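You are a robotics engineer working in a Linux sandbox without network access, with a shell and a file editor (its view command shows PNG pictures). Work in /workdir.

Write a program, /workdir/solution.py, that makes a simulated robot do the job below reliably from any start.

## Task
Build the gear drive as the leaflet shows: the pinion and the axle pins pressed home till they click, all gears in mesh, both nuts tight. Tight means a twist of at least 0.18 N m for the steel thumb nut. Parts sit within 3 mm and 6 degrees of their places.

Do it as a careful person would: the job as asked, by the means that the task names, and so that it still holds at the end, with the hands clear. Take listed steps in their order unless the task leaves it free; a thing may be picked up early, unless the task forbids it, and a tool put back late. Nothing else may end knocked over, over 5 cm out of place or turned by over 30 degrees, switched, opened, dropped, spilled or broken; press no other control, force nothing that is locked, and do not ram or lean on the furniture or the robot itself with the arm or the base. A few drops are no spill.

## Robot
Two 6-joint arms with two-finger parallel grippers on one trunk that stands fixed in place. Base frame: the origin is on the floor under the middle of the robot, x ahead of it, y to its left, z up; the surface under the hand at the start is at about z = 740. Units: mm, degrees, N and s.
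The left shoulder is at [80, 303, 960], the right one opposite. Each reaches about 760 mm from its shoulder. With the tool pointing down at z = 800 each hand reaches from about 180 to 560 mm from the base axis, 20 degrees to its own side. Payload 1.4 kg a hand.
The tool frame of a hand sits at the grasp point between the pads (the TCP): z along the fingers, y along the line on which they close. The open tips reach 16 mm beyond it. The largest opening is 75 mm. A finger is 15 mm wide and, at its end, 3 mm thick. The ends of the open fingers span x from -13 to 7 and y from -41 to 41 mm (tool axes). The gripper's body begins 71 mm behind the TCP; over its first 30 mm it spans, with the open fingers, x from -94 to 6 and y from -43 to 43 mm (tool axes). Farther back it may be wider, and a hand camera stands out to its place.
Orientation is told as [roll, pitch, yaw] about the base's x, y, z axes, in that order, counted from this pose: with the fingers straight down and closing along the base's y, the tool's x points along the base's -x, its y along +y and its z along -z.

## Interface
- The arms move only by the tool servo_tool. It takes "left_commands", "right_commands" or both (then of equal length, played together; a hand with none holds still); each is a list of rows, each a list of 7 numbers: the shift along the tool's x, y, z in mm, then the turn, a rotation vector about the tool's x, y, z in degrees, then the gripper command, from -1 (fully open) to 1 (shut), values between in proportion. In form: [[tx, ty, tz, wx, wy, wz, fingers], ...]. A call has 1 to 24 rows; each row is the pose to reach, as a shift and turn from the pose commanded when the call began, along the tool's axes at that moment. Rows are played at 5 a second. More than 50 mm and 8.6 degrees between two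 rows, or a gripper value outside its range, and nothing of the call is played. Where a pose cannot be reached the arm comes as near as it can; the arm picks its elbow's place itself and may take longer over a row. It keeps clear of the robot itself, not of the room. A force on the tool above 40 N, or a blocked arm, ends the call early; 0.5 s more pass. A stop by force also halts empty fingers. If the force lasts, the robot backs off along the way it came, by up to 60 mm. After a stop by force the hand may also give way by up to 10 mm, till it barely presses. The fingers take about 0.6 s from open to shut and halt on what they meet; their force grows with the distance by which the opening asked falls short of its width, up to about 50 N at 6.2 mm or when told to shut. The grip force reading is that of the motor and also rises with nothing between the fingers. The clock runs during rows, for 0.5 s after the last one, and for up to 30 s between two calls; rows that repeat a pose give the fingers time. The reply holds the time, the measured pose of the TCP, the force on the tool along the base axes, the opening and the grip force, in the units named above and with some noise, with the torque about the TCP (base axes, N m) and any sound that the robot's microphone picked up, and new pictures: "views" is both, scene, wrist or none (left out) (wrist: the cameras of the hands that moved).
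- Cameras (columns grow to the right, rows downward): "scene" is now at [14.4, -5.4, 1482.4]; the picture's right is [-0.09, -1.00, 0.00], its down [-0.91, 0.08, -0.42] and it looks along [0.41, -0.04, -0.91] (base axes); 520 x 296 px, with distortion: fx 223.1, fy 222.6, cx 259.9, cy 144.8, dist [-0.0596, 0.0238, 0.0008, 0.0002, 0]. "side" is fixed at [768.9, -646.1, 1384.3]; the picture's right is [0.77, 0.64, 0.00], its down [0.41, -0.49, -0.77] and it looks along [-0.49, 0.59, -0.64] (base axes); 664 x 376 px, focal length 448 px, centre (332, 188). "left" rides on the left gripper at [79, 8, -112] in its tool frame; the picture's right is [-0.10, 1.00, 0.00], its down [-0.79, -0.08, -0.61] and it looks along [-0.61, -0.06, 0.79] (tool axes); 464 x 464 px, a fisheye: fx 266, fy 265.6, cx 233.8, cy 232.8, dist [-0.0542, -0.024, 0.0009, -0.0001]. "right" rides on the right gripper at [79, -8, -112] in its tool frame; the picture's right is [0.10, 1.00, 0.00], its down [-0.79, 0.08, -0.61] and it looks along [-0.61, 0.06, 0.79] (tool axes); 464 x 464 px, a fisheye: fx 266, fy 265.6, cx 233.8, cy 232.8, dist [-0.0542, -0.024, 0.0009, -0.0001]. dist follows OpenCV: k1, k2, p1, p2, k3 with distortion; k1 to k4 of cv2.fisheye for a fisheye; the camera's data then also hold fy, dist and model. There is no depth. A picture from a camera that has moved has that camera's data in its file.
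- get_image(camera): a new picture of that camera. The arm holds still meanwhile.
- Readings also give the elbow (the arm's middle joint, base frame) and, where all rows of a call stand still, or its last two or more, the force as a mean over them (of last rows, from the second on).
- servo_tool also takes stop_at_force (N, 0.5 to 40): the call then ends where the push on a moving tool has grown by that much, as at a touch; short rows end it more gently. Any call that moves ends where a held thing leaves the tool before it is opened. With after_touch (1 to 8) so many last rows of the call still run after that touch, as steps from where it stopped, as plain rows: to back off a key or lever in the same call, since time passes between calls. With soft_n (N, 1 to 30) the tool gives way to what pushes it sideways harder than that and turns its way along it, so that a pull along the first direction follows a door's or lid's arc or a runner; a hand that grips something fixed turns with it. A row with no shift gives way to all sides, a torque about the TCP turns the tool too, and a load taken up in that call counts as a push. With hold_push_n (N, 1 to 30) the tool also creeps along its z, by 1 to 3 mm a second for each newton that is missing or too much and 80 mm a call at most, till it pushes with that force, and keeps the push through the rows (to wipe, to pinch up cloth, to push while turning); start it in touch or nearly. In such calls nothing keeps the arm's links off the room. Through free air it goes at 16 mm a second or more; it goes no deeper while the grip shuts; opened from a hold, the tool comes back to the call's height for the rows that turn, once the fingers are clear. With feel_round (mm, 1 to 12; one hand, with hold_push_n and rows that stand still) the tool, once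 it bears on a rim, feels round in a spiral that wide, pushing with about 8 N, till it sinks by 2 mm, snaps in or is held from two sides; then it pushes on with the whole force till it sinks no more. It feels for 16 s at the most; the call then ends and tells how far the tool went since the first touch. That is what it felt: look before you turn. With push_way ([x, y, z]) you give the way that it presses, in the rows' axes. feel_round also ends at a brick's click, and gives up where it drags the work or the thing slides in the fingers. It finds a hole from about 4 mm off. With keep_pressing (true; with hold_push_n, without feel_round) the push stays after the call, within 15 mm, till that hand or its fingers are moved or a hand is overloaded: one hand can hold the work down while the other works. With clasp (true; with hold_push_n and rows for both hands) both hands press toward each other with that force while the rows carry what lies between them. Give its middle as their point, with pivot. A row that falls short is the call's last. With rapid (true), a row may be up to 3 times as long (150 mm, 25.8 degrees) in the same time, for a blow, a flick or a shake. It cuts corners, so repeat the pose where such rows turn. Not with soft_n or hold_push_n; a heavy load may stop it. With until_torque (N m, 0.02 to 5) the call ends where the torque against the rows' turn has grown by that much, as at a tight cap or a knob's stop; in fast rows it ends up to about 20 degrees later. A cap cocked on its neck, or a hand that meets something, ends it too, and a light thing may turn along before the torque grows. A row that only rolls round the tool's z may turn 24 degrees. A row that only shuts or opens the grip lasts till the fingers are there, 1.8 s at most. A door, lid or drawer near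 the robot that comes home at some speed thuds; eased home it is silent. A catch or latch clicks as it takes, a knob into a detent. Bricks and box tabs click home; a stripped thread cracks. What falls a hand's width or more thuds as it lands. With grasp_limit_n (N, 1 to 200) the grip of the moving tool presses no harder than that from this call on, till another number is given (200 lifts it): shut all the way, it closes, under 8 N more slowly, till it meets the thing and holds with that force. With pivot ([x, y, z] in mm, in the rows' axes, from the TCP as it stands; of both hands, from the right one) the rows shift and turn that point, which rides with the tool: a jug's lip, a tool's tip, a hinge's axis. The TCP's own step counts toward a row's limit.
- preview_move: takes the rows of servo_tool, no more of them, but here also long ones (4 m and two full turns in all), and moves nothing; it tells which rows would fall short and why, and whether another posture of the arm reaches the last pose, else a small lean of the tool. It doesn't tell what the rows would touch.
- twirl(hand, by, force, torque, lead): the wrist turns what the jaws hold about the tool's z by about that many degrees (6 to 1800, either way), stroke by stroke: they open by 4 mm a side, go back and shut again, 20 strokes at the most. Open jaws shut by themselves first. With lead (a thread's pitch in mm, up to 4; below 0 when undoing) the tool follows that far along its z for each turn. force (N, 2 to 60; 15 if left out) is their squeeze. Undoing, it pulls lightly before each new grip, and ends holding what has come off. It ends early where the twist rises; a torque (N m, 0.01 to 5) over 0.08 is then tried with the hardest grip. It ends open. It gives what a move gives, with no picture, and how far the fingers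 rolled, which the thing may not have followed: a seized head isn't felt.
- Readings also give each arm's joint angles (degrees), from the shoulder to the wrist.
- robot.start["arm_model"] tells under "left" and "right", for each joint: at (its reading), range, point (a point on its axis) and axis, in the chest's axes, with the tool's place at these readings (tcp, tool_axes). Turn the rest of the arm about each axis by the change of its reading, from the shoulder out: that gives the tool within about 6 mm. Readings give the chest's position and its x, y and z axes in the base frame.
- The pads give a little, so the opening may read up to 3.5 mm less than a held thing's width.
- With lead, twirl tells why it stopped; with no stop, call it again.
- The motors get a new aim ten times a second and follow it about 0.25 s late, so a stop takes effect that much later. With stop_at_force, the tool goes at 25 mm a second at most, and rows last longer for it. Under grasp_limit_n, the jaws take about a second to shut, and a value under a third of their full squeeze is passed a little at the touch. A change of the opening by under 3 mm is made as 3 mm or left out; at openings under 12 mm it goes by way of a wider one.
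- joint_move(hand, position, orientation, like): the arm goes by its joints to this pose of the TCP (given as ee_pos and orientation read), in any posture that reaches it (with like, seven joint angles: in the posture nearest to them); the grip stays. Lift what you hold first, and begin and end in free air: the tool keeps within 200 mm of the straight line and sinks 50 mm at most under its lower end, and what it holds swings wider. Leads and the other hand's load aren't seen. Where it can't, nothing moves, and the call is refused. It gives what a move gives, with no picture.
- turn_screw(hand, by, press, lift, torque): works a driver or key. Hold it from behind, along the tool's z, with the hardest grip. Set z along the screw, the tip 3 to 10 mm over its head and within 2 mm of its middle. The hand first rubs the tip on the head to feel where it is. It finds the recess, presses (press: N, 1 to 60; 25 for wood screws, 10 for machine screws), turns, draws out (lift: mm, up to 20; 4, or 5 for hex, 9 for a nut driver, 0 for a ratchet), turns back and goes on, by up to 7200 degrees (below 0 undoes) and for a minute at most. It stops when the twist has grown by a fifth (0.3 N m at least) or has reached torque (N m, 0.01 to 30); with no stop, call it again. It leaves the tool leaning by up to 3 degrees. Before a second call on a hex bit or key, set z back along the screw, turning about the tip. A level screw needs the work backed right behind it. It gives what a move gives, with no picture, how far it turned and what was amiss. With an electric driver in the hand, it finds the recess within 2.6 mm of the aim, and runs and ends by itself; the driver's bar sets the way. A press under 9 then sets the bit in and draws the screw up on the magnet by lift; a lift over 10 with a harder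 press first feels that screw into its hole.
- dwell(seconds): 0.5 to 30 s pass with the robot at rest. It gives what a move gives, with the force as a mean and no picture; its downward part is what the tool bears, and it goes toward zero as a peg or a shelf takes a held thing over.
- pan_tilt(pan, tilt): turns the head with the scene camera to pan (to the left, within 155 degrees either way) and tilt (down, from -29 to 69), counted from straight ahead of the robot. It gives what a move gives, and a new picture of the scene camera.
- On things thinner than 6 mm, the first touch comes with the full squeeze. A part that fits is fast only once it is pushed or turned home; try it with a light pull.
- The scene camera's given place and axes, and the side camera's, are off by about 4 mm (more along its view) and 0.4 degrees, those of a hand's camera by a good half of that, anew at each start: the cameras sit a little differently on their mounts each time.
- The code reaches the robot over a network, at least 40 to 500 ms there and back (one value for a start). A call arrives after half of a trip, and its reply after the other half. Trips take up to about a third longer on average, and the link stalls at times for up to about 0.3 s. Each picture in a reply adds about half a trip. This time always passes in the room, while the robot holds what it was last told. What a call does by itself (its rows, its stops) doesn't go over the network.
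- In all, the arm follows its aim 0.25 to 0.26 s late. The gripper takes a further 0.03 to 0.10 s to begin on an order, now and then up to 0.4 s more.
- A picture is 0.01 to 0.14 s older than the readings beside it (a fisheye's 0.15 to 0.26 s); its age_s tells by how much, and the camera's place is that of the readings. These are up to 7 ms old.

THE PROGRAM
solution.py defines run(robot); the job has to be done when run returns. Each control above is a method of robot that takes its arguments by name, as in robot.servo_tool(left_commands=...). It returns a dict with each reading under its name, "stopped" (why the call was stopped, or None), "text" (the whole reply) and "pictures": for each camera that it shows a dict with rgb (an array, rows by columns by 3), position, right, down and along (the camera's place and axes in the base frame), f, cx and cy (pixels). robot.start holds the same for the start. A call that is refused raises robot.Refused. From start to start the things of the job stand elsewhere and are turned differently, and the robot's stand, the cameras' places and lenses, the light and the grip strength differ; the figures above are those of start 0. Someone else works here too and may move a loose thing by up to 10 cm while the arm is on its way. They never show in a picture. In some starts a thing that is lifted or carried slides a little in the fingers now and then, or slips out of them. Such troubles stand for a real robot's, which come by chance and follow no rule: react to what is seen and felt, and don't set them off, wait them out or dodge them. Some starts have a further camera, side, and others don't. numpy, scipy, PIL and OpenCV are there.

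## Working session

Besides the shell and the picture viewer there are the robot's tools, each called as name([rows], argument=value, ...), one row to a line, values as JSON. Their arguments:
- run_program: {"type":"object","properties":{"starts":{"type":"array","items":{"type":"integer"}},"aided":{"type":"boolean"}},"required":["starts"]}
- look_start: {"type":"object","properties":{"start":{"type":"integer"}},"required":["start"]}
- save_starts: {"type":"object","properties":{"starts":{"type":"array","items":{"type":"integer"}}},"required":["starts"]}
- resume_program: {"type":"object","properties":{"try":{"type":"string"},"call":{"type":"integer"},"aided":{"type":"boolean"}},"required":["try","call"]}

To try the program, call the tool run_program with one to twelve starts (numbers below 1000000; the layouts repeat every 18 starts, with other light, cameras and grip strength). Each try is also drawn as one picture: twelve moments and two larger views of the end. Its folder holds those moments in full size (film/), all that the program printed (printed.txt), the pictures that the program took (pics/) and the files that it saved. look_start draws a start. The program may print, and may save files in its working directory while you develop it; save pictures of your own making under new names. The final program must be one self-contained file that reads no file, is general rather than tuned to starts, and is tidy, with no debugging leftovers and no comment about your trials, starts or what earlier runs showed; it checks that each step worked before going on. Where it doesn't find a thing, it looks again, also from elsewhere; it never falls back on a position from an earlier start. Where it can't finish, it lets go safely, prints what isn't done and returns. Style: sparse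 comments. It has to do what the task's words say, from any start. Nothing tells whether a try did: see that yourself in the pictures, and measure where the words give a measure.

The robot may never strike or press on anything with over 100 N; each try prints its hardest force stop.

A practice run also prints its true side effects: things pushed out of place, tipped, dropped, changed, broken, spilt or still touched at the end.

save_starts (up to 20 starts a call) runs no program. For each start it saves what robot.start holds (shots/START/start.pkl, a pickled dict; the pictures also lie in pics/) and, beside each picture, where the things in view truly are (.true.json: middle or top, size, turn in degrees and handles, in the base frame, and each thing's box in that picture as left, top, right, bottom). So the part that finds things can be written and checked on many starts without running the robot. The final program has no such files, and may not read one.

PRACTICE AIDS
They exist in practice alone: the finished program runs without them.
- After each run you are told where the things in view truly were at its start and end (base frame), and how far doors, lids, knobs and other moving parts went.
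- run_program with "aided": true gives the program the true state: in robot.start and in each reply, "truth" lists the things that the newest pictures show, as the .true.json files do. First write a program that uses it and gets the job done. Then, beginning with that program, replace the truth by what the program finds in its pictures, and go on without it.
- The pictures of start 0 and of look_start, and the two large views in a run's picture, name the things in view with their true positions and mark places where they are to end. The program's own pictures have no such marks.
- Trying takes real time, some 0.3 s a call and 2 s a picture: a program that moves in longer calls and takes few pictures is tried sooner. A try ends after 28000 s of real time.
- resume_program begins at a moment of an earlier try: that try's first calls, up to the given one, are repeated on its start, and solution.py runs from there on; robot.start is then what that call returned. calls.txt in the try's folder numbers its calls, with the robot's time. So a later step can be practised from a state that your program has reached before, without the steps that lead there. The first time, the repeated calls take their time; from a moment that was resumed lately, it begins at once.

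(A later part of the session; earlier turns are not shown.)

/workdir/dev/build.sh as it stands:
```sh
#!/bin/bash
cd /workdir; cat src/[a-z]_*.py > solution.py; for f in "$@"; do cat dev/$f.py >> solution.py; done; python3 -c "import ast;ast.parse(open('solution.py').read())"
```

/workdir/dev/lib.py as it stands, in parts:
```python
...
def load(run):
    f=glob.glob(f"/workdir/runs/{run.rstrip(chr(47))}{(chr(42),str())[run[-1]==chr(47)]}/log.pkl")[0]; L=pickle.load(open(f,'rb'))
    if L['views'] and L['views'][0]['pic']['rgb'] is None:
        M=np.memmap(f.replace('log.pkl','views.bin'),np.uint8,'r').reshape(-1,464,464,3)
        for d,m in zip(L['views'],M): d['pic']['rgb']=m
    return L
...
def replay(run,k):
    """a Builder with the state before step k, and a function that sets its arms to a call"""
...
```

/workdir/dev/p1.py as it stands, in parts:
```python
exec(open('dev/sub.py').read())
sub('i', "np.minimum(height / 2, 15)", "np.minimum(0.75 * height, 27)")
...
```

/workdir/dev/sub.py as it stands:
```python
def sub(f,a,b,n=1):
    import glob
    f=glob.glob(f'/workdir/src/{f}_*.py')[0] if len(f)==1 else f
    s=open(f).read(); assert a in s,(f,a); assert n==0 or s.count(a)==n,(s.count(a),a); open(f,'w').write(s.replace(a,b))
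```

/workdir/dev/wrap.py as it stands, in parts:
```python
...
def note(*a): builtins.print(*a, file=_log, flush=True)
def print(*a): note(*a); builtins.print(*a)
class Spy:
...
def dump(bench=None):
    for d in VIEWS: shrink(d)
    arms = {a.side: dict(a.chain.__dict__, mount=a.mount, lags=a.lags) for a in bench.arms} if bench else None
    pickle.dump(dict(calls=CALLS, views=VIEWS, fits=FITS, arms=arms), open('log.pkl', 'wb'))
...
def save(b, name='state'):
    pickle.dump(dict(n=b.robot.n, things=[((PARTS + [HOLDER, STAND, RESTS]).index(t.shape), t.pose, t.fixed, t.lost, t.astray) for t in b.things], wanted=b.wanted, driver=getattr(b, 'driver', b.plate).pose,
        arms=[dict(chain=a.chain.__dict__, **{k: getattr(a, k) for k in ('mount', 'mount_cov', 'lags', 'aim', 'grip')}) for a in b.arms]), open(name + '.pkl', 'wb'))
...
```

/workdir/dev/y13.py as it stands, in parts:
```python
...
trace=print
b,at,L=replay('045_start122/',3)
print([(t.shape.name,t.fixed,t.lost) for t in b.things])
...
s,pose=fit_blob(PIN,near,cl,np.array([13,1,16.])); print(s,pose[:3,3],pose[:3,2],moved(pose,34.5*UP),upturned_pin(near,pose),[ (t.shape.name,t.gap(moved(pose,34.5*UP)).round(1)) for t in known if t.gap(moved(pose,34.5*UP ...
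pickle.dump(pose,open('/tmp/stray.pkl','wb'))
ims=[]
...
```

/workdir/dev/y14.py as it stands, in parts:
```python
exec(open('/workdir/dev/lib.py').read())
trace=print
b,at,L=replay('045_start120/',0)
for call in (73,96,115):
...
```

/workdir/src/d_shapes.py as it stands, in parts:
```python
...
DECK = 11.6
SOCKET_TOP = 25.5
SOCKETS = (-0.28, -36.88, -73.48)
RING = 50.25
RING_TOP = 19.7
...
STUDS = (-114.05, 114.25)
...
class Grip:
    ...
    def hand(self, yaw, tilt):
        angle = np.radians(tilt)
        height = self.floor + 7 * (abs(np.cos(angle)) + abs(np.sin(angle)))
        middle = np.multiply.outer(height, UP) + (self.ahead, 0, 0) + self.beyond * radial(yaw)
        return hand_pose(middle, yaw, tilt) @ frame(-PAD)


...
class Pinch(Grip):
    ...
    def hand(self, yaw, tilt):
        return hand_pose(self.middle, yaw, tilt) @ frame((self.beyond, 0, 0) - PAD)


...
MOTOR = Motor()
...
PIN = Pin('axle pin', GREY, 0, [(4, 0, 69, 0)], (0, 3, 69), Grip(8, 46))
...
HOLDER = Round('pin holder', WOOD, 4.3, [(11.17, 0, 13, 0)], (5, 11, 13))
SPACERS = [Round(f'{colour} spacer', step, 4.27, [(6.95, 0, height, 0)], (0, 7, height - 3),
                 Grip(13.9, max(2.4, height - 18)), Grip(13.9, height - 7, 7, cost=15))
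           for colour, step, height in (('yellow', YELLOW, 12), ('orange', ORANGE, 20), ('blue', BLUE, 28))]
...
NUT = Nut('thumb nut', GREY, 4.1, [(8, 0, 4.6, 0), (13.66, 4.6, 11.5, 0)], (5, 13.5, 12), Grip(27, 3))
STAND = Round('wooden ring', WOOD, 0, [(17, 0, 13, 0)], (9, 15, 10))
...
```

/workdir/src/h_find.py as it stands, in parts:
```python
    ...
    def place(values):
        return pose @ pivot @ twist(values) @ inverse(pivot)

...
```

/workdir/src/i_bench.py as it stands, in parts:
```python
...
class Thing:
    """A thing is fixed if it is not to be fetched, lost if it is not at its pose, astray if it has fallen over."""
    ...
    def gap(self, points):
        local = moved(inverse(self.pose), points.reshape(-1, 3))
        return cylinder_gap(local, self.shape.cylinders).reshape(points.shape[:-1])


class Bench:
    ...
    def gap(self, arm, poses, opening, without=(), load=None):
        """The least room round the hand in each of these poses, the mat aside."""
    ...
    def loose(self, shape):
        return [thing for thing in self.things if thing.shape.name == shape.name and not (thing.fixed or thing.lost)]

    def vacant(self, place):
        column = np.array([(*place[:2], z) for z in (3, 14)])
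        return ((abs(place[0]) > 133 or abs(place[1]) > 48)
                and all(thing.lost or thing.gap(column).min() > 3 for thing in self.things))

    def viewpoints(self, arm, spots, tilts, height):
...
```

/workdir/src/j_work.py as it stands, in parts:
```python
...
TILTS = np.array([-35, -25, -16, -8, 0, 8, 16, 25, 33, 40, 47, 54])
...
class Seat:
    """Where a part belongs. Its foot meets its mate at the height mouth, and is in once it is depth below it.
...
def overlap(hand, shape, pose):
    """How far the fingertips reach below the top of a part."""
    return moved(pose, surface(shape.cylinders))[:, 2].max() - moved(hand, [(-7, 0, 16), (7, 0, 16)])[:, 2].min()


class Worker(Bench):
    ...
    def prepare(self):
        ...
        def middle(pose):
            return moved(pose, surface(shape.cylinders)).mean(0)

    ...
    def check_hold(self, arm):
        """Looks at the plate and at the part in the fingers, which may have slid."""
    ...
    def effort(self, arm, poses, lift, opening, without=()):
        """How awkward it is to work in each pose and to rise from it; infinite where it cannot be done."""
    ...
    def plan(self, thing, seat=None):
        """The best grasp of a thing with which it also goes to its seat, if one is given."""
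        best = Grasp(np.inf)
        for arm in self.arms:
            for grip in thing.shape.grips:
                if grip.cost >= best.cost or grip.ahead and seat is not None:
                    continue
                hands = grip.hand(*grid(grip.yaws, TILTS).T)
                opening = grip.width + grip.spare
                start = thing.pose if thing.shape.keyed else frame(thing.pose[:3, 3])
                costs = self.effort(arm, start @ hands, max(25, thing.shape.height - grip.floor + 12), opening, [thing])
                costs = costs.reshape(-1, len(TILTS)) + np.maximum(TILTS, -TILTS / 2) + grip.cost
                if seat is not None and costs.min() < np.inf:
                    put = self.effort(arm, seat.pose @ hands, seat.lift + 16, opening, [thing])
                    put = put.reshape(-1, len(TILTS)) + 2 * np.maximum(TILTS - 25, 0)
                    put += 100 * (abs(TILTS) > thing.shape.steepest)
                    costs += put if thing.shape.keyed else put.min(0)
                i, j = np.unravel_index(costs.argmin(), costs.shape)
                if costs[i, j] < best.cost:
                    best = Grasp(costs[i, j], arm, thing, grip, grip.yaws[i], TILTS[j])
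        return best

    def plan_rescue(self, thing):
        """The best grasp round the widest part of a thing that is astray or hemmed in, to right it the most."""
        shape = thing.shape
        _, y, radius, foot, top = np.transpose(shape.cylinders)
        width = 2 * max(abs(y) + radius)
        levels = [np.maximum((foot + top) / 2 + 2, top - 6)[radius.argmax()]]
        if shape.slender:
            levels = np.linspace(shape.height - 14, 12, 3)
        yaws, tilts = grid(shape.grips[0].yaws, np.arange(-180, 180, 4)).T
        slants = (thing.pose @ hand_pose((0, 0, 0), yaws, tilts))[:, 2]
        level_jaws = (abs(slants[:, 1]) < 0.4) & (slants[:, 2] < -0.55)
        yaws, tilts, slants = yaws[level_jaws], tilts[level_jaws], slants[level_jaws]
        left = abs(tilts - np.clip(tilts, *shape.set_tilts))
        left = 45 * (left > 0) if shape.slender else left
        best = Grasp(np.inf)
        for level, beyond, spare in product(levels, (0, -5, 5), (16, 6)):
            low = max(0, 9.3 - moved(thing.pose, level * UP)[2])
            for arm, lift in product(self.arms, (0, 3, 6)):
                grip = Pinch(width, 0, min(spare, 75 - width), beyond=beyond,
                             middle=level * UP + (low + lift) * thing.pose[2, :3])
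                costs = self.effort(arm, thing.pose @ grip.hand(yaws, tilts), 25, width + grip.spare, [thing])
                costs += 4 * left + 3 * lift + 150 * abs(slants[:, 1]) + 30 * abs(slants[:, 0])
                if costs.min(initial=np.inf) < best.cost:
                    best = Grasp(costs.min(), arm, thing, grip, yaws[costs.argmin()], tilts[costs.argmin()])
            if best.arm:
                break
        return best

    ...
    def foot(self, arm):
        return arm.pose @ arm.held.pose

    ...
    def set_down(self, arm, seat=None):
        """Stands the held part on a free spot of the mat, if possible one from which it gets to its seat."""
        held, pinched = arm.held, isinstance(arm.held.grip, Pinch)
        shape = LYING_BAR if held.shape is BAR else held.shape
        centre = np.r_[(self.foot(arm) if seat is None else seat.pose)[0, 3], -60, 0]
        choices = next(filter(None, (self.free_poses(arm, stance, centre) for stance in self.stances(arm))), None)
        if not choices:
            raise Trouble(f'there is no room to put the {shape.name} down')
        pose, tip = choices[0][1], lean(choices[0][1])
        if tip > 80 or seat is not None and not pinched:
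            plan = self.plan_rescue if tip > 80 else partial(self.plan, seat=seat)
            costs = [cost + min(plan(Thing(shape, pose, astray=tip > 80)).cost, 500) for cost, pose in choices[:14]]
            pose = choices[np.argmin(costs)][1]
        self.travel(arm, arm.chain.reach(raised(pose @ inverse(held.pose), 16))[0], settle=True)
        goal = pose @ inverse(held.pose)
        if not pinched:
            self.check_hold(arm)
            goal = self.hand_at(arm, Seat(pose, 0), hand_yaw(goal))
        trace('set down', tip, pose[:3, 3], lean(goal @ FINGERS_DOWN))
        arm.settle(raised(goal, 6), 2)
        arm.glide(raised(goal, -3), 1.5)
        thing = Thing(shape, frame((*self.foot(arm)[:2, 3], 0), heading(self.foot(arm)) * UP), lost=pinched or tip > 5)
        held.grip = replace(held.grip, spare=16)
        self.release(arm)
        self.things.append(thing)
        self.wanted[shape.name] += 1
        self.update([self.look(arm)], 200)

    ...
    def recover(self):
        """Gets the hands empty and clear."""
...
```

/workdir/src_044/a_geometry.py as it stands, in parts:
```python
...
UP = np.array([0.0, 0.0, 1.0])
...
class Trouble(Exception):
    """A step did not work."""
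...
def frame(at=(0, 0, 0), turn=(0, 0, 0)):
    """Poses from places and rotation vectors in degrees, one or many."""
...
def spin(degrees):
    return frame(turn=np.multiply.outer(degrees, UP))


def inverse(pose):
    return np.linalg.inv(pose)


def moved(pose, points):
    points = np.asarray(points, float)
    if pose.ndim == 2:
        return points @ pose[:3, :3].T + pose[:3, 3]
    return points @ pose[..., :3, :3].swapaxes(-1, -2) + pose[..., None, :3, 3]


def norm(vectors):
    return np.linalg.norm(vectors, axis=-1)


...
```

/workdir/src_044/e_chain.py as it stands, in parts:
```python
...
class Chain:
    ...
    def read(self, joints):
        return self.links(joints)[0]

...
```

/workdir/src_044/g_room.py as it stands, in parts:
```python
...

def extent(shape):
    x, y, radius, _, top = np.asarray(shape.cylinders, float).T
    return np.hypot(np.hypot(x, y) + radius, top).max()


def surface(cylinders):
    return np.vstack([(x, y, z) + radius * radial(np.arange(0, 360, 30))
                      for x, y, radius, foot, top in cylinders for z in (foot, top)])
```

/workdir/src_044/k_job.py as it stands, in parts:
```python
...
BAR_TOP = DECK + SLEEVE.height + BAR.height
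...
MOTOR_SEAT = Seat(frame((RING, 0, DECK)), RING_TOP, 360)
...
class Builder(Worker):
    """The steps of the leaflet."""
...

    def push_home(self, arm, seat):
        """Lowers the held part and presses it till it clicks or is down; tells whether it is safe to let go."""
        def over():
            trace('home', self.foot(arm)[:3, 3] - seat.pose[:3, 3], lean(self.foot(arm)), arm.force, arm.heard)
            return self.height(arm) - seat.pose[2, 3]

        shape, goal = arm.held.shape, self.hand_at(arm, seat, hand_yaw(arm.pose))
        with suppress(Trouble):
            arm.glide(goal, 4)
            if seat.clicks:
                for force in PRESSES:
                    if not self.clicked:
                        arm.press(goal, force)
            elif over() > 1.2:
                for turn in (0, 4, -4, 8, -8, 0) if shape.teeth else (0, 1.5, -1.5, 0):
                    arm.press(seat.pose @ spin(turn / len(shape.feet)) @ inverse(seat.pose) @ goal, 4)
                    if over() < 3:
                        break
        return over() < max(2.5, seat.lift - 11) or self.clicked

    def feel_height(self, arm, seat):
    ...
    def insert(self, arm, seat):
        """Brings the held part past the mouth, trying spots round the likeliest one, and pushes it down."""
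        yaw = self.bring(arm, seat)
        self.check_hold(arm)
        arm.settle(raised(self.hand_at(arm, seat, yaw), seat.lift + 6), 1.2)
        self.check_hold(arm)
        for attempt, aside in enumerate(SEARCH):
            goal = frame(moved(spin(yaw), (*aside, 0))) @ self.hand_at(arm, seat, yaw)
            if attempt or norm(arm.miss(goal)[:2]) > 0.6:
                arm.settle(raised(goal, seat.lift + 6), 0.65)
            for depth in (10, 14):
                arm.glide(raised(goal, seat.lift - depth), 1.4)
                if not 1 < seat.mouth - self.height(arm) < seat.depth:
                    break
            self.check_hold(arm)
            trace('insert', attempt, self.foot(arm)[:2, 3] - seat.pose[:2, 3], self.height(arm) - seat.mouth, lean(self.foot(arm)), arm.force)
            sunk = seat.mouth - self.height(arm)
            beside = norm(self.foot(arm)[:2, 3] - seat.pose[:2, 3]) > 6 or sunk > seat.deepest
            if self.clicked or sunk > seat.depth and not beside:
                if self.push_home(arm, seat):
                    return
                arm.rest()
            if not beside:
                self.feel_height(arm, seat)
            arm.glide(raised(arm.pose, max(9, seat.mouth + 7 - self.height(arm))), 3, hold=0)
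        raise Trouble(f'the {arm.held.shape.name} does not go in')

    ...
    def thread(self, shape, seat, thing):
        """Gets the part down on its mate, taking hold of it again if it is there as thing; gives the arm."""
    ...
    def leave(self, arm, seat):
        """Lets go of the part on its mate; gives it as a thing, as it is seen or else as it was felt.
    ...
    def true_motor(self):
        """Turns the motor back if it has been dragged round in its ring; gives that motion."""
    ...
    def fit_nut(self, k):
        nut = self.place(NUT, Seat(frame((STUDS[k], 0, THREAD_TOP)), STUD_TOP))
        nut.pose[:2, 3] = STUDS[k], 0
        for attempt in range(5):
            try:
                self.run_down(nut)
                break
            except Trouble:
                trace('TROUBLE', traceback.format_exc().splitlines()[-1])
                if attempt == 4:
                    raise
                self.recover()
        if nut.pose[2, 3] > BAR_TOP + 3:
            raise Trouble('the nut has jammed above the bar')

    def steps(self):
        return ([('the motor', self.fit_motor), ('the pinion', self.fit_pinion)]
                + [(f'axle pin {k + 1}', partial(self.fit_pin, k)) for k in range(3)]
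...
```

```bash
cd /workdir; cat > /tmp/e1.py <<'EOF'
exec(open('dev/sub.py').read())
sub('k', """        return over() < max(2.5, seat.lift - 11) or self.clicked
""", """        if seat.clicks and not self.clicked:
            self.check_hold(arm)
        return self.clicked or over() < max(2.5, seat.lift - 11) and not self.beside(arm, seat)
""")
sub('k', """    def push_home(self, arm, seat):
""", """    def beside(self, arm, seat):
        return norm(self.foot(arm)[:2, 3] - seat.pose[:2, 3]) > 6

    def push_home(self, arm, seat):
""")
sub('k', """            beside = norm(self.foot(arm)[:2, 3] - seat.pose[:2, 3]) > 6 or sunk > seat.deepest
""", """            beside = self.beside(arm, seat) or sunk > seat.deepest
""")
sub('j', """            costs = [cost + min(plan(Thing(shape, pose, astray=tip > 80)).cost, 500) for cost, pose in choices[:14]]
            pose = choices[np.argmin(costs)][1]
""", """            least = np.inf
            for rank, (cost, choice) in enumerate(choices[:60]):
                if cost >= least or rank >= 14 and least < cost + 110:
                    break
                cost += plan(Thing(shape, choice, astray=tip > 80)).cost
                if cost < least:
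                    least, pose = cost, choice
""")
EOF
python3 /tmp/e1.py; cat > dev/y15.py <<'EOF'
exec(open('/workdir/dev/lib.py').read())
trace=print
b,at,L=replay('045_start122/',3)
pose=pickle.load(open('/tmp/stray.pkl','rb')); print(pose, moved(pose,[0*UP,69*UP]))
print([(t.shape.name,t.pose[:3,3].round(),t.fixed,t.lost) for t in b.things])
b.things=[t for t in b.things if not (t.shape is PIN and t.fixed)]
t=Thing(PIN,pose,astray=True); b.things.append(t); t0=time.time(); g=b.plan_rescue(t); print(g.cost,g.yaw,g.tilt,g.grip,time.time()-t0)
EOF
python3 dev/y15.py; cat src/a_*.py | sed -n 1,125p
```

```text
[[ -0.    -0.93   0.38   1.39]
 [ -0.01   0.38   0.93 -28.08]
 [ -1.     0.    -0.01  16.72]
 [  0.     0.     0.     1.  ]] [[  1.39 -28.08  16.72]
 [ 27.54  35.77  15.84]]
[('bridge bar', array([   0., -120.,   12.]), False, False), ('yellow gear', array([-354.,  -49.,    0.]), False, False), ('orange gear', array([ -9., 135.,   0.]), False, False), ('blue gear', array([-246.,  -51.,    0.]), False, False), ('yellow spacer', array([-202.,   56.,    0.]), False, False), ('orange spacer', array([-284.,   90.,    0.]), False, False), ('blue spacer', array([-56., -75.,   0.]), False, False), ('thumb nut', array([ 321., -114.,    0.]), False, np.False_), ('thumb nut', array([281., 187.,   0.]), False, np.False_), ('axle pin', array([201.,  -0.,   0.]), False, np.False_), ('axle pin', array([251.,  -1.,   0.]), False, np.False_), ('sleeve', array([-161.,  -42.,    0.]), False, False), ('sleeve', array([-192.,  111.,    0.]), False, False), ('wooden ring', array([-200., -116.,    0.]), True, False), ('wooden ring', array([-260., -116.,    0.]), True, False), ('rests', array([   0., -120.,   12.]), True, False), ('pinion', array([36., -0., 38.]), True, False), ('motor',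 array([51., -0., 12.]), True, False), ('pin holder', array([301.,  -1.,   0.]), True, False), ('axle pin', array([-1.,  0., 12.]), True, False)]
inf 0 0 None 8.767192602157593
"""Builds the gear drive of the leaflet.

All places are in the frame of the base plate: x along it toward the red dot,
y away from the robot, z up from the mat. Lengths are in mm, joints in degrees.
"""
from contextlib import suppress
from copy import copy
from dataclasses import dataclass, replace
from functools import cache, cached_property, partial
from itertools import product

import cv2
import numpy as np
from scipy.optimize import differential_evolution
from scipy.spatial.transform import Rotation

UP = np.array([0.0, 0.0, 1.0])
FINGERS_DOWN = np.diag([-1.0, 1.0, -1.0, 1.0])
PAD = np.array([0.0, 0.0, 9.0])
PLINTH = np.array([(-80, -410, 786), (162, 410, 857.0)])


class Trouble(Exception):
    """A step did not work."""


# ---------------------------------------------------------------- geometry

def frame(at=(0, 0, 0), turn=(0, 0, 0)):
    """Poses from places and rotation vectors in degrees, one or many."""
    at, turn = np.broadcast_arrays(np.array(at, float), np.array(turn, float))
    pose = np.tile(np.eye(4), at.shape[:-1] + (1, 1))
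    turns = Rotation.from_rotvec(np.radians(turn).reshape(-1, 3)).as_matrix()
    pose[..., :3, :3] = turns.reshape(at.shape + (3,))
    pose[..., :3, 3] = at
    return pose


def twist(six):
    six = np.asarray(six, float)
    return frame(six[..., :3], six[..., 3:6])


def untwist(pose):
    turn = Rotation.from_matrix(pose[..., :3, :3].reshape(-1, 3, 3)).as_rotvec(degrees=True)
    return np.concatenate([pose[..., :3, 3], turn.reshape(pose.shape[:-2] + (3,))], -1)


def spin(degrees):
    return frame(turn=np.multiply.outer(degrees, UP))


def inverse(pose):
    return np.linalg.inv(pose)


def moved(pose, points):
    points = np.asarray(points, float)
    if pose.ndim == 2:
        return points @ pose[:3, :3].T + pose[:3, 3]
    return points @ pose[..., :3, :3].swapaxes(-1, -2) + pose[..., None, :3, 3]


def norm(vectors):
    return np.linalg.norm(vectors, axis=-1)


def unit(vectors):
    vectors = np.asarray(vectors, float)
    return vectors / (norm(vectors)[..., None] + 1e-12)


def radial(degrees):
    angle = np.radians(degrees)
    return np.stack([np.cos(angle), np.sin(angle), 0 * angle], -1)


def heading(pose):
    return np.degrees(np.arctan2(pose[..., 1, 0], pose[..., 0, 0]))


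def lean(pose):
    return np.degrees(np.arccos(np.clip(pose[..., 2, 2], -1, 1)))


def wrapped(degrees, period=360):
    return (degrees + period / 2) % period - period / 2


def hand_pose(at, yaw, tilt):
    """The hand with its camera behind it, looking toward yaw, and its fingers swung ahead by tilt."""
    return frame(at) @ spin(yaw) @ frame(turn=np.multiply.outer(tilt, (0, -1, 0))) @ FINGERS_DOWN


def hand_yaw(pose):
    return np.degrees(np.arctan2(-pose[..., 0, 1], pose[..., 1, 1]))


def raised(pose, height):
    return frame(np.multiply.outer(height, UP)) @ pose


def grid(*axes):
    return np.stack(np.meshgrid(*axes, indexing='ij'), -1).reshape(-1, len(axes)).astype(float)


def blocked(points, eye, cylinders):
    """Which points are hidden from the eye by upright cylinders (x, y, radius, foot, top)."""
    if not len(cylinders):
        return np.zeros(len(points), bool)
    x, y, radius, foot, top = np.asarray(cylinders, float).T
    ray = eye - points
    rise = np.where(abs(ray[:, 2:]) < 1e-6, 1e-6, ray[:, 2:])
    a, b = (foot + 0.1 - points[:, 2:]) / rise, (top - 0.1 - points[:, 2:]) / rise
    enter, leave = np.maximum(np.minimum(a, b), 0), np.minimum(np.maximum(a, b), 1)
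    off, way = points[:, None, :2] - np.c_[x, y], ray[:, None, :2]
    nearest = np.clip(-(off * way).sum(2) / ((way * way).sum(2) + 1e-9), enter, leave)
    return ((leave > enter) & (norm(off + nearest[..., None] * way) < radius - 0.1)).any(1)


def behind_plinth(points, eye):
    """Which points of the robot's frame are hidden from the eye by the slab that carries the arms."""
    ends = (PLINTH[:, None] + (7, 0, 0) - eye) / (points - eye + 1e-9)
    enter, leave = ends.min(0).max(-1), ends.max(0).min(-1)
    return (enter < leave) & (enter < 1) & (leave > 0)
```

```bash
cd /workdir; cat > /tmp/e2.py <<'EOF'
exec(open('dev/sub.py').read())
sub('j', """            levels = np.linspace(shape.height - 14, 12, 3)
""", """            levels = [*np.linspace(shape.height - 14, 12, 3), shape.height - 5, 5]
""")
sub('j', """            low = max(0, 9.3 - moved(thing.pose, level * UP)[2])
""", """            middle = moved(thing.pose, level * UP)
            low = max(0, 9.3 + DECK * over_plate(middle) - middle[2])
""")
sub('i', """        return ((abs(place[0]) > 133 or abs(place[1]) > 48)
                and all(thing.lost or thing.gap(column).min() > 3 for thing in self.things))
""", """        return not over_plate(place) and all(thing.lost or thing.gap(column).min() > 3 for thing in self.things)
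""")
sub('g', """def extent(shape):
""", """def over_plate(place):
    return abs(place[0]) <= 133 and abs(place[1]) <= 48


def extent(shape):
""")
EOF
python3 /tmp/e2.py; python3 dev/y15.py | tail -1; python3 - <<'EOF'
exec(open('/workdir/dev/lib.py').read())
trace=lambda *a:None
b,at,L=replay('045_start122/',3)
b.things=[t for t in b.things if not (t.shape is PIN and t.fixed)]
rng=np.random.default_rng(1); n=ok=0
solids=[t for t in [b.plate]+b.things]
while n<25:
    a=rng.uniform(0,360); c=np.r_[rng.uniform(-100,40),rng.uniform(-40,40),DECK+4]
    pose=frame(c)@spin(a)@frame(turn=(0,90,0))@frame(-34.5*UP)
    P=moved(pose,np.outer(np.linspace(0,69,15),UP))
    if min(t.gap(P).min() for t in solids)<4 or (np.hypot(P[:,0]-RING,P[:,1])<35).any(): continue
    n+=1; t=Thing(PIN,pose,astray=True); b.things.append(t); t0=time.time(); g=b.plan_rescue(t); b.things.pop()
    print(c.round(),round(a),round(g.cost,1) if g.arm else None,g.arm and g.arm.side,g.tilt,g.grip and (g.grip.middle.round(),g.grip.spare,g.grip.beyond),round(time.time()-t0,1))
EOF
```

```text
272.39098523647164 345.0 124.0 Pinch(width=np.int64(8), floor=0, spare=6, yaws=(0, 15, 30, 45, 60, 75, 90, 105, 120, 135, 150, 165, 180, 195, 210, 225, 240, 255, 270, 285, 300, 315, 330, 345), cost=0, ahead=0, beyond=-5, middle=array([-10.99,   0.  ,  63.86])) 9.133404731750488
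[-10.  28.  16.] 22 55.9 right -52.0 (array([-11.,   0.,  55.]), 16, 0) 0.5
[-64.  27.  16.] 213 105.4 left -52.0 (array([-11.,   0.,  34.]), 16, 0) 3.0
[-28.  20.  16.] 183 72.0 left -44.0 (array([-11.,   0.,  55.]), 6, 0) 0.7
[-89.  28.  16.] 69 217.8 left 108.0 (array([-8.,  0., 55.]), 16, 0) 0.3
[-99.  12.  16.] 99 213.9 left 100.0 (array([-8.,  0., 55.]), 16, 0) 0.2
[-10.  24.  16.] 77 214.4 right 104.0 (array([-8.,  0., 55.]), 16, 0) 0.3
[-6. 34. 16.] 9 54.1 right -52.0 (array([-11.,   0.,  55.]), 16, 0) 0.5
[-66. -19.  16.] 359 96.5 right -52.0 (array([-11.,   0.,  55.]), 16, -5) 1.2
[-64.  21.  16.] 26 60.4 right 56.0 (array([-11.,   0.,  55.]), 16, 0) 0.5
[-56.   6.  16.] 113 218.6 right 108.0 (array([-8.,  0., 55.]), 16, 0) 0.5
[-16.  33.  16.] 273 58.0 left -52.0 (array([-11.,   0.,  55.]), 16, -5) 1.1
[-30. -34.  16.] 248 220.8 right -88.0 (array([-6.,  0., 55.]), 16, 0) 0.8
[-70. -29.  16.] 176 205.0 left -88.0 (array([-8.,  0., 55.]), 16, 0) 0.5
[-45.  38.  16.] 303 105.4 right -52.0 (array([-11.,   0.,  55.]), 16, 0) 0.5
[-10. -10.  16.] 130 115.8 left -52.0 (array([-11.,   0.,  12.]), 16, 0) 7.7
[-29. -39.  16.] 137 287.9 right 132.0 (array([-11.,   0.,  55.]), 16, 0) 0.7
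[-63.  28.  16.] 360 54.5 right -52.0 (array([-8.,  0., 55.]), 16, 0) 0.3
[  7. -38.  16.] 131 108.5 left -52.0 (array([-11.,   0.,  55.]), 6, 0) 1.3
[-74.  14.  16.] 12 121.9 right -40.0 (array([-11.,   0.,  55.]), 16, 0) 0.4
[-78.  36.  16.] 205 213.8 left -80.0 (array([-8.,  0., 55.]), 16, 0) 0.3
[-61. -29.  16.] 258 221.2 right -88.0 (array([-6.,  0., 55.]), 16, 0) 0.6
[-76. -25.  16.] 17 52.3 right -52.0 (array([-11.,   0.,  55.]), 6, 0) 1.3
[-37.  37.  16.] 193 60.0 left -44.0 (array([-8.,  0., 55.]), 16, 0) 0.4
[ 31. -38.  16.] 304 241.6 left 88.0 (array([-6.,  0., 55.]), 16, 0) 0.7
[-50. -33.  16.] 43 84.6 right -48.0 (array([-11.,   0.,  55.]), 16, -5) 2.0
```

```bash
cd /workdir; sed -n '/^def evidence/,$p' src/h_find.py
```

```text
def evidence(view, shape, known):
    """How much each pixel of the table speaks for and against the part; known poses and cylinders say little."""
    like = np.maximum(np.max([view.likeness(TINTS[step]) for step in shape.colours], 0) - 0.12, 0) / 0.88
    weight = view.clear * cv2.fillPoly(0 * like, [np.int32(view.pixels(moved(inverse(view.pose), TABLE)))], 1)
    for pose, cylinders in known:
        for polygon in silhouettes(view, pose, surface(np.add(cylinders, (0, 0, 1.5, -1, 1.5)))):
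            if np.ptp(polygon, 0).max() < 16 * 250 and (mask := painted(like.shape, [polygon])).any():
                weight[mask] *= like[mask] * (np.quantile(like[mask], 0.75) < 0.26)
    return like * weight, np.maximum((1 - like) * weight, 0.15 * (1 - weight))


def blobs(views, clues):
    """Places in space at which several pictures show the part's colour, the likeliest first."""
    axes = np.arange(-460, 461, 4), np.arange(-232, 233, 4), np.arange(5, 90, 7)
    total, count = 0, 1.5
    for view, (pro, con) in zip(views, clues):
        points = np.float32(moved(inverse(view.pose), grid(*axes)))
        pixels = np.clip(view.pixels(points), 0, view.size - 1)
        near = sample(view.clear, pixels) * (norm(points) < 380)
        total, count = total + near * sample(cv2.GaussianBlur(pro - 0.5 * con, (0, 0), 2), pixels), count + near
    aloft = (abs(grid(*axes)) > (150, 70, 30)) @ (1, 1, 2) > 2
    scores = np.reshape(total / count - aloft, [len(axis) for axis in axes]) - axes[2] / 1000
    best = np.float32(scores.max(2))
    peaks = np.argwhere((best == cv2.dilate(best, np.ones((13, 13)))) & (best > 0.08))
    peaks = sorted(peaks, key=lambda peak: -best[tuple(peak)])
    return [np.array([axes[0][i], axes[1][j], axes[2][scores[i, j].argmax()]]) for i, j in peaks]


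def fit_blob(shape, views, clues, place):
    """The pose near a place in which the part's outline best covers its colour, and how well it does.

    A pose in which the part would tip further, or would float, counts for less.
    """
    def pose_of(values):
        x, y, rise, azimuth, tip, roll = values
        tips = np.outer(tip + np.array([0, -1.5, 1.5, -4, 4, -10, 10]), (0, 1, 0))
        turns = spin(azimuth) @ frame(turn=tips) @ spin(roll * shape.keyed)
        heights = -moved(turns, points - centre)[..., 2].min(1)
        rise = max(rise, 0)
        floating = min(rise, abs(rise - DECK), 3) if abs(x) < 135 and abs(y) < 50 else min(rise, 8)
        doubt = 0.8 * min((heights[0] - heights.min()) / size, 0.1) + 0.008 * floating
        return frame((x, y, rise + heights[0])) @ turns[0] @ frame(-centre), doubt

    def misfit(values):
        (pose, doubt), both, either = pose_of(values), 0, 1
        for view, corner, pro, con in crops:
            mask = painted(pro.shape, silhouettes(view, pose, points), corner)
            both, either = both + pro[mask].sum(), either + pro.sum() + con[mask].sum()
        return doubt - both / either

    x, y, radius, foot, top = np.transpose(shape.cylinders)
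    centre = np.average(np.c_[x, y, (foot + top) / 2], 0, radius ** 2 * (top - foot))
    points, crops = surface(shape.cylinders), []
    size = norm(points - centre).max()
    for view, (pro, con) in sorted(zip(views, clues), key=lambda pair: norm(pair[0].pose[:3, 3] - place)):
        middle = moved(inverse(view.pose), place)
        if len(crops) < 4 and norm(middle) < 380 and view.shows(middle[None])[0]:
            pixel, half = view.pixels(middle), (1.5 * size + 6) * view.focal[0] / norm(middle)
            (left, top), (right, bottom) = np.int32(np.maximum([pixel - half, pixel + half], 0))
            crops.append((view, (left, top), pro[top:bottom, left:right], con[top:bottom, left:right]))
    if len(crops) < 2:
        return 0, None
    bounds = [(c - 0.7 * size - 4, c + 0.7 * size + 4) for c in place[:2]]
    bounds += [(max(-6, place[2] - 2 * size), place[2] + 4), (-200, 200)]
    search = partial(differential_evolution, misfit, seed=0, popsize=8, maxiter=50, polish=False)
    found = min((search(bounds + [tips, (-200, 200)]) for tips in [(-10, 100), (80, 190)][:len(shape.cylinders)]),
                key=lambda found: found.fun)
    return -found.fun, pose_of(found.x)[0]
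```

```bash
cd /workdir; cat > /tmp/e3.py <<'EOF'
exec(open('dev/sub.py').read())
sub('j', """            low = max(0, 9.3 + DECK * over_plate(middle) - middle[2])
""", """            ground = DECK * over_plate(middle)
            low = max(0, ground + 9.3 - middle[2])
""")
sub('j', """                costs = self.effort(arm, thing.pose @ grip.hand(yaws, tilts), 25, width + grip.spare, [thing])
                costs += 4 * left + 3 * lift + 150 * abs(slants[:, 1]) + 30 * abs(slants[:, 0])
""", """                hands = thing.pose @ grip.hand(yaws, tilts)
                costs = self.effort(arm, hands, 25, width + grip.spare, [thing])
                costs += 4 * left + 3 * lift + 150 * abs(slants[:, 1]) + 30 * abs(slants[:, 0])
                costs[moved(hands, FINGERTIPS)[..., 2].min(1) > max(middle[2], ground + 4) - 0.3] = np.inf
""")
sub('j', """    return moved(pose, surface(shape.cylinders))[:, 2].max() - moved(hand, [(-7, 0, 16), (7, 0, 16)])[:, 2].min()
""", """    return moved(pose, surface(shape.cylinders))[:, 2].max() - moved(hand, FINGERTIPS)[:, 2].min()
""")
sub('a', """PAD = np.array([0.0, 0.0, 9.0])
""", """PAD = np.array([0.0, 0.0, 9.0])
FINGERTIPS = [(-7, 0, 16), (7, 0, 16)]
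""")
EOF
python3 /tmp/e3.py; python3 dev/y15.py | tail -1; cat > dev/y16.py <<'EOF'
exec(open('/workdir/dev/lib.py').read())
trace=lambda *a:None
b,at,L=replay('045_start122/',3)
b.things=[t for t in b.things if not (t.shape is PIN and t.fixed)]
rng=np.random.default_rng(1); n=ok=0
solids=[t for t in [b.plate]+b.things]
while n<25:
    a=rng.uniform(0,360); c=np.r_[rng.uniform(-100,40),rng.uniform(-40,40),DECK+4]
    pose=frame(c)@spin(a)@frame(turn=(0,90,0))@frame(-34.5*UP)
    P=moved(pose,np.outer(np.linspace(0,69,15),UP))
    if min(t.gap(P).min() for t in solids)<4 or (np.hypot(P[:,0]-RING,P[:,1])<35).any(): continue
    n+=1; t=Thing(PIN,pose,astray=True); b.things.append(t); t0=time.time(); g=b.plan_rescue(t); b.things.pop()
    print(c.round(),round(a),round(g.cost,1) if g.arm else None,g.arm and g.arm.side,g.tilt,g.grip and (g.grip.middle.round(),g.grip.spare,g.grip.beyond,moved(g.pose,FINGERTIPS)[:,2].min().round(1)),round(time.time()-t0,1))
EOF
python3 dev/y16.py
```

```text
234.35357819284377 180.0 -112.0 Pinch(width=np.int64(8), floor=0, spare=16, yaws=(0, 15, 30, 45, 60, 75, 90, 105, 120, 135, 150, 165, 180, 195, 210, 225, 240, 255, 270, 285, 300, 315, 330, 345), cost=0, ahead=0, beyond=0, middle=array([-7.24,  0.  ,  4.91])) 10.408358335494995
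[-10.  28.  16.] 22 60.1 right -52.0 (array([-8.,  0., 55.]), 16, 0, np.float64(14.1)) 0.5
[-64.  27.  16.] 213 216.6 left -72.0 (array([-8.,  0., 34.]), 16, 0, np.float64(15.1)) 2.9
[-28.  20.  16.] 183 220.4 right 112.0 (array([-5.,  0., 55.]), 6, -5, np.float64(13.7)) 1.5
[-89.  28.  16.] 69 217.8 left 108.0 (array([-8.,  0., 55.]), 16, 0, np.float64(15.1)) 0.3
[-99.  12.  16.] 99 218.9 left 108.0 (array([-5.,  0., 55.]), 16, -5, np.float64(13.6)) 0.8
[-10.  24.  16.] 77 215.5 right 108.0 (array([-8.,  0., 55.]), 16, 0, np.float64(15.1)) 0.3
[-6. 34. 16.] 9 55.3 right -52.0 (array([-8.,  0., 55.]), 16, 0, np.float64(14.1)) 0.5
[-66. -19.  16.] 359 209.7 left 88.0 (array([-5.,  0.,  5.]), 16, 5, np.float64(13.8)) 11.8
[-64.  21.  16.] 26 63.5 right 56.0 (array([-8.,  0., 55.]), 16, 0, np.float64(14.2)) 0.4
[-56.   6.  16.] 113 218.6 right 108.0 (array([-8.,  0., 55.]), 16, 0, np.float64(15.1)) 0.5
[-16.  33.  16.] 273 216.8 right -84.0 (array([-5.,  0., 55.]), 16, -5, np.float64(13.7)) 1.0
[-30. -34.  16.] 248 220.8 right -88.0 (array([-6.,  0., 55.]), 16, 0, np.float64(14.4)) 0.8
[-70. -29.  16.] 176 210.2 left -88.0 (array([-5.,  0., 55.]), 16, 0, np.float64(13.7)) 0.5
[-45.  38.  16.] 303 217.9 right -76.0 (array([-5.,  0., 55.]), 16, -5, np.float64(13.6)) 1.4
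[-10. -10.  16.] 130 215.5 right 108.0 (array([-8.,  0., 12.]), 16, 0, np.float64(15.1)) 7.3
[-29. -39.  16.] 137 73.1 left -52.0 (array([-8.,  0., 55.]), 6, 0, np.float64(14.1)) 1.3
[-63.  28.  16.] 360 54.5 right -52.0 (array([-8.,  0., 55.]), 16, 0, np.float64(14.1)) 0.3
[  7. -38.  16.] 131 224.1 left -88.0 (array([-5.,  0., 55.]), 16, -5, np.float64(13.8)) 1.9
[-74.  14.  16.] 12 225.9 left 120.0 (array([-8.,  0., 55.]), 6, 0, np.float64(14.3)) 0.8
[-78.  36.  16.] 205 236.4 right -108.0 (array([-8.,  0., 55.]), 16, 0, np.float64(15.1)) 0.3
[-61. -29.  16.] 258 221.2 right -88.0 (array([-6.,  0., 55.]), 16, 0, np.float64(14.4)) 0.5
[-76. -25.  16.] 17 54.0 right -52.0 (array([-8.,  0., 55.]), 6, 0, np.float64(14.1)) 1.2
[-37.  37.  16.] 193 60.0 left -44.0 (array([-8.,  0., 55.]), 16, 0, np.float64(14.0)) 0.4
[ 31. -38.  16.] 304 241.6 left 88.0 (array([-6.,  0., 55.]), 16, 0, np.float64(14.4)) 0.6
[-50. -33.  16.] 43 61.8 right -52.0 (array([-8.,  0., 34.]), 16, 0, np.float64(14.1)) 4.3
```

```bash
cd /workdir; cat dev/res.sh dev/sum.sh dev/lg.sh; cat dev/x15.py; echo; cat dev/x14.py; echo; cat dev/x7.py; ls runs | tail -30; df -h /workdir | tail -1; nproc
```

```text
#!/bin/bash
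# res.sh statefile experiment : builds a solution that starts from a saved state
cd /workdir; dev/build.sh wrap; python3 -c "
import base64,zlib;print('import base64,zlib\nSTATE=pickle.loads(zlib.decompress(base64.b64decode(%r)))'%base64.b64encode(zlib.compress(open('$1','rb').read())))" >> solution.py; cat dev/$2.py >> solution.py
#!/bin/bash
# sum.sh RUN : clicks, troubles, slides and nut twists of each try
for d in /workdir/runs/$1_start*; do f=$d/log.txt
echo "== $(basename $d) snaps $(grep -c 'heard: .*snap' $f) other sounds: $(grep 'heard: ' $f | grep -v snap | sed 's/  */ /g' | tr '\n' ';' | cut -c1-150) $(grep '^rss' $f)"
awk '/^STEP/{s=$2" "$3" "$4} /TROUBLE|slid|felt|set down|stray|Traceback/{print "   "s":"$0} / insert [3-9]| insert 1[0-9]| grip [3-9]/{print "   "s":"$0}' $f | sed 's/array//g; s/  */ /g' | cut -c1-${2:-130}
awk '/^STEP thumb/{if(l)print l; l=""} / wind /{l="   twist "$4" idle "$5} END{print l}' $f | tr '\n' ' '; echo
done
#!/bin/bash
# log without the fit lines: lg.sh 032_start4 [width]
f=/workdir/runs/$1/log.txt; [ -f $f ] || f=$(ls /workdir/runs/$1*/log.txt | head -1)
grep -v '^     fit' $f | grep -v '^\[(' | grep -v 'stops so far' | sed 's/array//g; s/  */ /g' | cut -c1-${2:-150}


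def run(robot):
    robot = Spy(robot); b = Builder(robot); name = 'prepare'; rng = np.random.default_rng(int(abs(robot.start['left_ee_pos'][0]) * 10))
    bring = b.bring; todo = set()
    def dropping(arm, seat):
        if arm.held.shape.name in todo:
            todo.discard(arm.held.shape.name); DROP.append(rng.uniform(0.15, 0.7)); DROP_W[0] = arm.held.grip.width
        try: return bring(arm, seat)
        finally: DROP.clear()
    b.bring = dropping
    seek = b.seek
    def capped(shape):
        if robot.n > 520: raise KeyError('too long')
        return seek(shape)
    b.seek = capped
    try:
        b.prepare(); note([(t.shape.name, t.pose[:2, 3].round().tolist()) for t in b.things]); which = rng.integers(2, 5)
        for k, (name, step) in enumerate(b.steps()[:5]):
            note('STEP', name, robot.t, robot.n); save(b, f'state{k}')
            if k == which: todo.add(PIN.name)
            step()
            if k == which: break
        b.recover()
    except Exception as e: print(name, e); note(traceback.format_exc())
    finally: dump(b)



def run(robot):
    robot = Spy(robot); b = restore(robot, STATE)
    try:
        for thing in b.loose(PIN):
            g = b.plan(thing); b.pick(g); g.arm.glide(b.above(g.arm, g.arm.pose, 22), 4); b.set_down(g.arm); note('DOWN', robot.n)
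            b.look_at(b.things[-1].pose[:2, 3], None, 130, tilt=25)
        b.recover()
    except Trouble as e: print(e); note(traceback.format_exc())
    finally: dump(b)

def run(robot):
    b = Builder(robot); b.find_stand(); D=[]
    for arm in b.arms:
        arm.chain.errors[:] = 0; S = arm.chain.stand
        for X in (171,181,191,206) if arm.side=='left' else (171,):
          for tilt in (-35,-25,-16,-8,0,8):
            out=[]
            for yaw in (45,60,75,90,105,120):
                p = moved(S,(X,101,749))
                pose = frame(p)@SPACERS[0].grips[0].hand(np.array(yaw),np.array(tilt))
                q,ok = arm.chain.reach(raised(pose,np.array([120,0])))
                g = room_gap(moved(pose,hand_points(24)),S).min()
                if not ok[-1]: out.append(f'-{g:3.0f}'); continue
                path=np.vstack([np.linspace(arm.aim,q[0],5)[1:],q[1:]])
                rows = untwist(inverse(arm.chain.read(arm.aim)) @ arm.chain.read(path))
                r = robot.preview_move(**{f'{arm.side}_commands': np.c_[rows, np.full(len(rows), 0.36)].tolist()})
                out.append(f'{"X" if "fall short" in r["text"] else " "}{g:3.0f}'); D.append((arm.side,X,tilt,yaw,q[1],arm.chain.read(q[1]),r['text']))
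            note(arm.side[0],X,f'{tilt:3}','|'.join(out))
    note(set(d[-1] for d in D if 'fall short' not in d[-1])); pickle.dump(D,open('D.pkl','wb'))
041_start17
041_start6
041_start9
042_start100
042_start101
042_start102
042_start103
042_start104
042_start105
042_start106
042_start107
043_start108
043_start109
043_start110
043_start111
043_start112
043_start113
043_start114
043_start115
044_start116
044_start117
044_start118
044_start119
044_start120
044_start121
044_start122
044_start123
045_start117
045_start120
045_start122
/dev/vda        252G   16G   66G  19% /
2
```

```bash
cd /workdir; dev/lg.sh 045_start120 | sed -n '/STEP the blue spacer/,$p' | head -40; python3 - <<'EOF'
exec(open('/workdir/dev/lib.py').read())
trace=lambda *a:None
b,at,L=replay('045_start120/',7)
print([(t.shape.name,t.pose[:2,3].round().tolist()) for t in b.things if not t.fixed or t.shape in (STAND,HOLDER)])
t=b.loose(SPACERS[2])[0]; seat=Seat(frame((SOCKETS[2], 0, SOCKET_TOP)), DECK + PIN.height)
print(inverse(b.arms[0].chain.stand)[:3,3])
all_=t.shape.grips
for g in all_:
    t.shape.grips=[g]
    for s in (seat,None):
        p=b.plan(t,s); print(g.floor,g.beyond,s is not None,round(p.cost,1),p.arm and p.arm.side,p.yaw,p.tilt)
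EOF
```

```text
STEP the blue spacer 927.5 377
 [377] plan False 88.8 right 120 54
 [384] grip 0 [0.11 1.15 1.96] [ 0.53 -0.28 0.68]
 [390] set down 0.0 [-175. -66. 0.] 53.92
 [396] plan True 40.34 left 45 25
 [407] grip 0 [-0.51 1.36 -0.19] [-0.05 0.38 0.7 ]
 [421] insert 0 [1.3 0.29] -8.56 0.36 [-0.19 0.29 1.08]
 [422] home [0.68 0.57 1.8 ] 0.39 [-0.61 0.35 1.13] 
 [423] home [-0.12 1.32 0.88] 0.41 [-0.75 -0.75 6.25] 
 [423] home [-0.12 1.32 0.88] 0.41 [-0.75 -0.75 6.25] 
 [428] inspect [0.61 0.09 0.97] -0.0 0.75
rss 292
[('bridge bar', [0.0, -120.0]), ('yellow gear', [-206.0, 116.0]), ('orange gear', [-387.0, -48.0]), ('blue gear', [-369.0, 83.0]), ('blue spacer', [-39.0, 206.0]), ('thumb nut', [205.0, -30.0]), ('thumb nut', [194.0, -150.0]), ('sleeve', [-100.0, -78.0]), ('sleeve', [-161.0, 27.0]), ('wooden ring', [-260.0, -116.0]), ('wooden ring', [-200.0, -116.0]), ('pin holder', [301.0, 0.0]), ('pin holder', [250.0, -1.0]), ('pin holder', [200.0, 0.0])]
[494.69 -53.06 749.75]
10 0 True inf None 0 0
10 0 False inf None 0 0
21 0 True 156.2 right 120 54
21 0 False 88.8 right 120 54
10 3.5 True 171.7 right 120 54
10 3.5 False 105.9 right 120 54
21 3.5 True 176.8 right 120 54
21 3.5 False 109.3 right 120 54
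```

```bash
cd /workdir; cat > /tmp/e4.py <<'EOF'
exec(open('dev/sub.py').read())
sub('j', """                costs = costs.reshape(-1, len(TILTS)) + np.maximum(TILTS, -TILTS / 2) + grip.cost
""", """                shallow = thing.shape.height - grip.floor <= 7
                costs = costs.reshape(-1, len(TILTS)) + (1 + shallow) * np.maximum(TILTS, -TILTS / 2) + grip.cost
""")
sub('k', """            raise Trouble('the nut has jammed above the bar')
""", """            raise Trouble('the nut has jammed above the bar')
        if STUDS[k] == STUDS[-1]:
            self.true_motor()
""")
EOF
python3 /tmp/e4.py; python3 - <<'EOF'
exec(open('/workdir/dev/lib.py').read())
trace=lambda *a:None
for run in ('043_start108/','043_start109/','043_start110/','043_start111/','042_start101/','042_start102/'):
    b,at,L=replay(run,15)
    m=next(t for t in b.things if t.shape is MOTOR)
    b.things.append(Thing(NUT,frame((STUDS[1],0,BAR_TOP)),True))
    out=[]
    for h in (-6,0,6):
        m.pose=frame((RING,0,DECK),(0,0,h)); g=b.plan(m,MOTOR_SEAT); out.append((round(g.cost,1),g.arm and g.arm.side,g.yaw,g.tilt,g.grip and g.grip.width, g.arm and b.gap(g.arm,g.pose,75,[m]).round(1)))
    print(run,out)
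EOF
```

```text
043_start108/ [(np.float64(30.0), 'right', 180, np.int64(0), 67.2, array([4.])), (np.float64(30.0), 'right', 180, np.int64(0), 67.2, array([4.])), (np.float64(30.7), 'right', 180, np.int64(0), 67.2, array([4.]))]
043_start109/ [(np.float64(52.5), 'right', 180, np.int64(16), 67.2, array([4.])), (np.float64(52.1), 'right', 0, np.int64(0), 67.2, array([4.])), (np.float64(52.0), 'right', 0, np.int64(0), 67.2, array([4.]))]
043_start110/ [(np.float64(40.2), 'right', 180, np.int64(8), 67.2, array([4.])), (np.float64(40.0), 'right', 180, np.int64(8), 67.2, array([4.])), (np.float64(39.8), 'right', 180, np.int64(8), 67.2, array([4.]))]
043_start111/ [(np.float64(30.0), 'right', 180, np.int64(0), 67.2, array([4.])), (np.float64(30.0), 'right', 180, np.int64(0), 67.2, array([4.])), (np.float64(30.4), 'right', 180, np.int64(0), 67.2, array([4.]))]
042_start101/ [(np.float64(56.1), 'right', 180, np.int64(25), 67.2, array([4.])), (np.float64(57.6), 'right', 180, np.int64(25), 67.2, array([4.])), (np.float64(60.0), 'right', 180, np.int64(25), 67.2, array([4.]))]
042_start102/ [(np.float64(39.3), 'right', 180, np.int64(8), 67.2, array([4.])), (np.float64(38.9), 'right', 180, np.int64(0), 67.2, array([4.])), (np.float64(38.2), 'right', 180, np.int64(0), 67.2, array([4.]))]
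```

```bash
cd /workdir; cat > dev/x17.py <<'EOF'


def run(robot):
    robot = Spy(robot); b = Builder(robot); name = 'prepare'; rng = np.random.default_rng(int(abs(robot.start['left_ee_pos'][0]) * 10))
    try:
        b.prepare(); note([(t.shape.name, t.pose[:2, 3].round().tolist()) for t in b.things])
        for k, (name, step) in enumerate(b.steps()):
            note('STEP', name, robot.t, robot.n); save(b, f'state{k}'); step()
        b.recover()
        name = 'extra'; note('STEP extra', robot.t, robot.n); save(b, 'state16')
        motor = next(t for t in b.things if t.shape is MOTOR); turn = rng.choice([-7, 7]); note('TURN', turn)
        seat = Seat(frame((RING, 0, DECK), (0, 0, turn)), RING_TOP, 360)
        arm = b.thread(MOTOR, seat, motor); b.leave(arm, seat); b.recover()
        note('STEP true', robot.t, robot.n); b.true_motor(); b.recover()
    except Trouble as e: print(name, e); note(traceback.format_exc())
    finally:
        import resource; note('rss', resource.getrusage(resource.RUSAGE_SELF).ru_maxrss // 1024); dump(b)
EOF
dev/build.sh wrap x17
```

```text
(no output)
```

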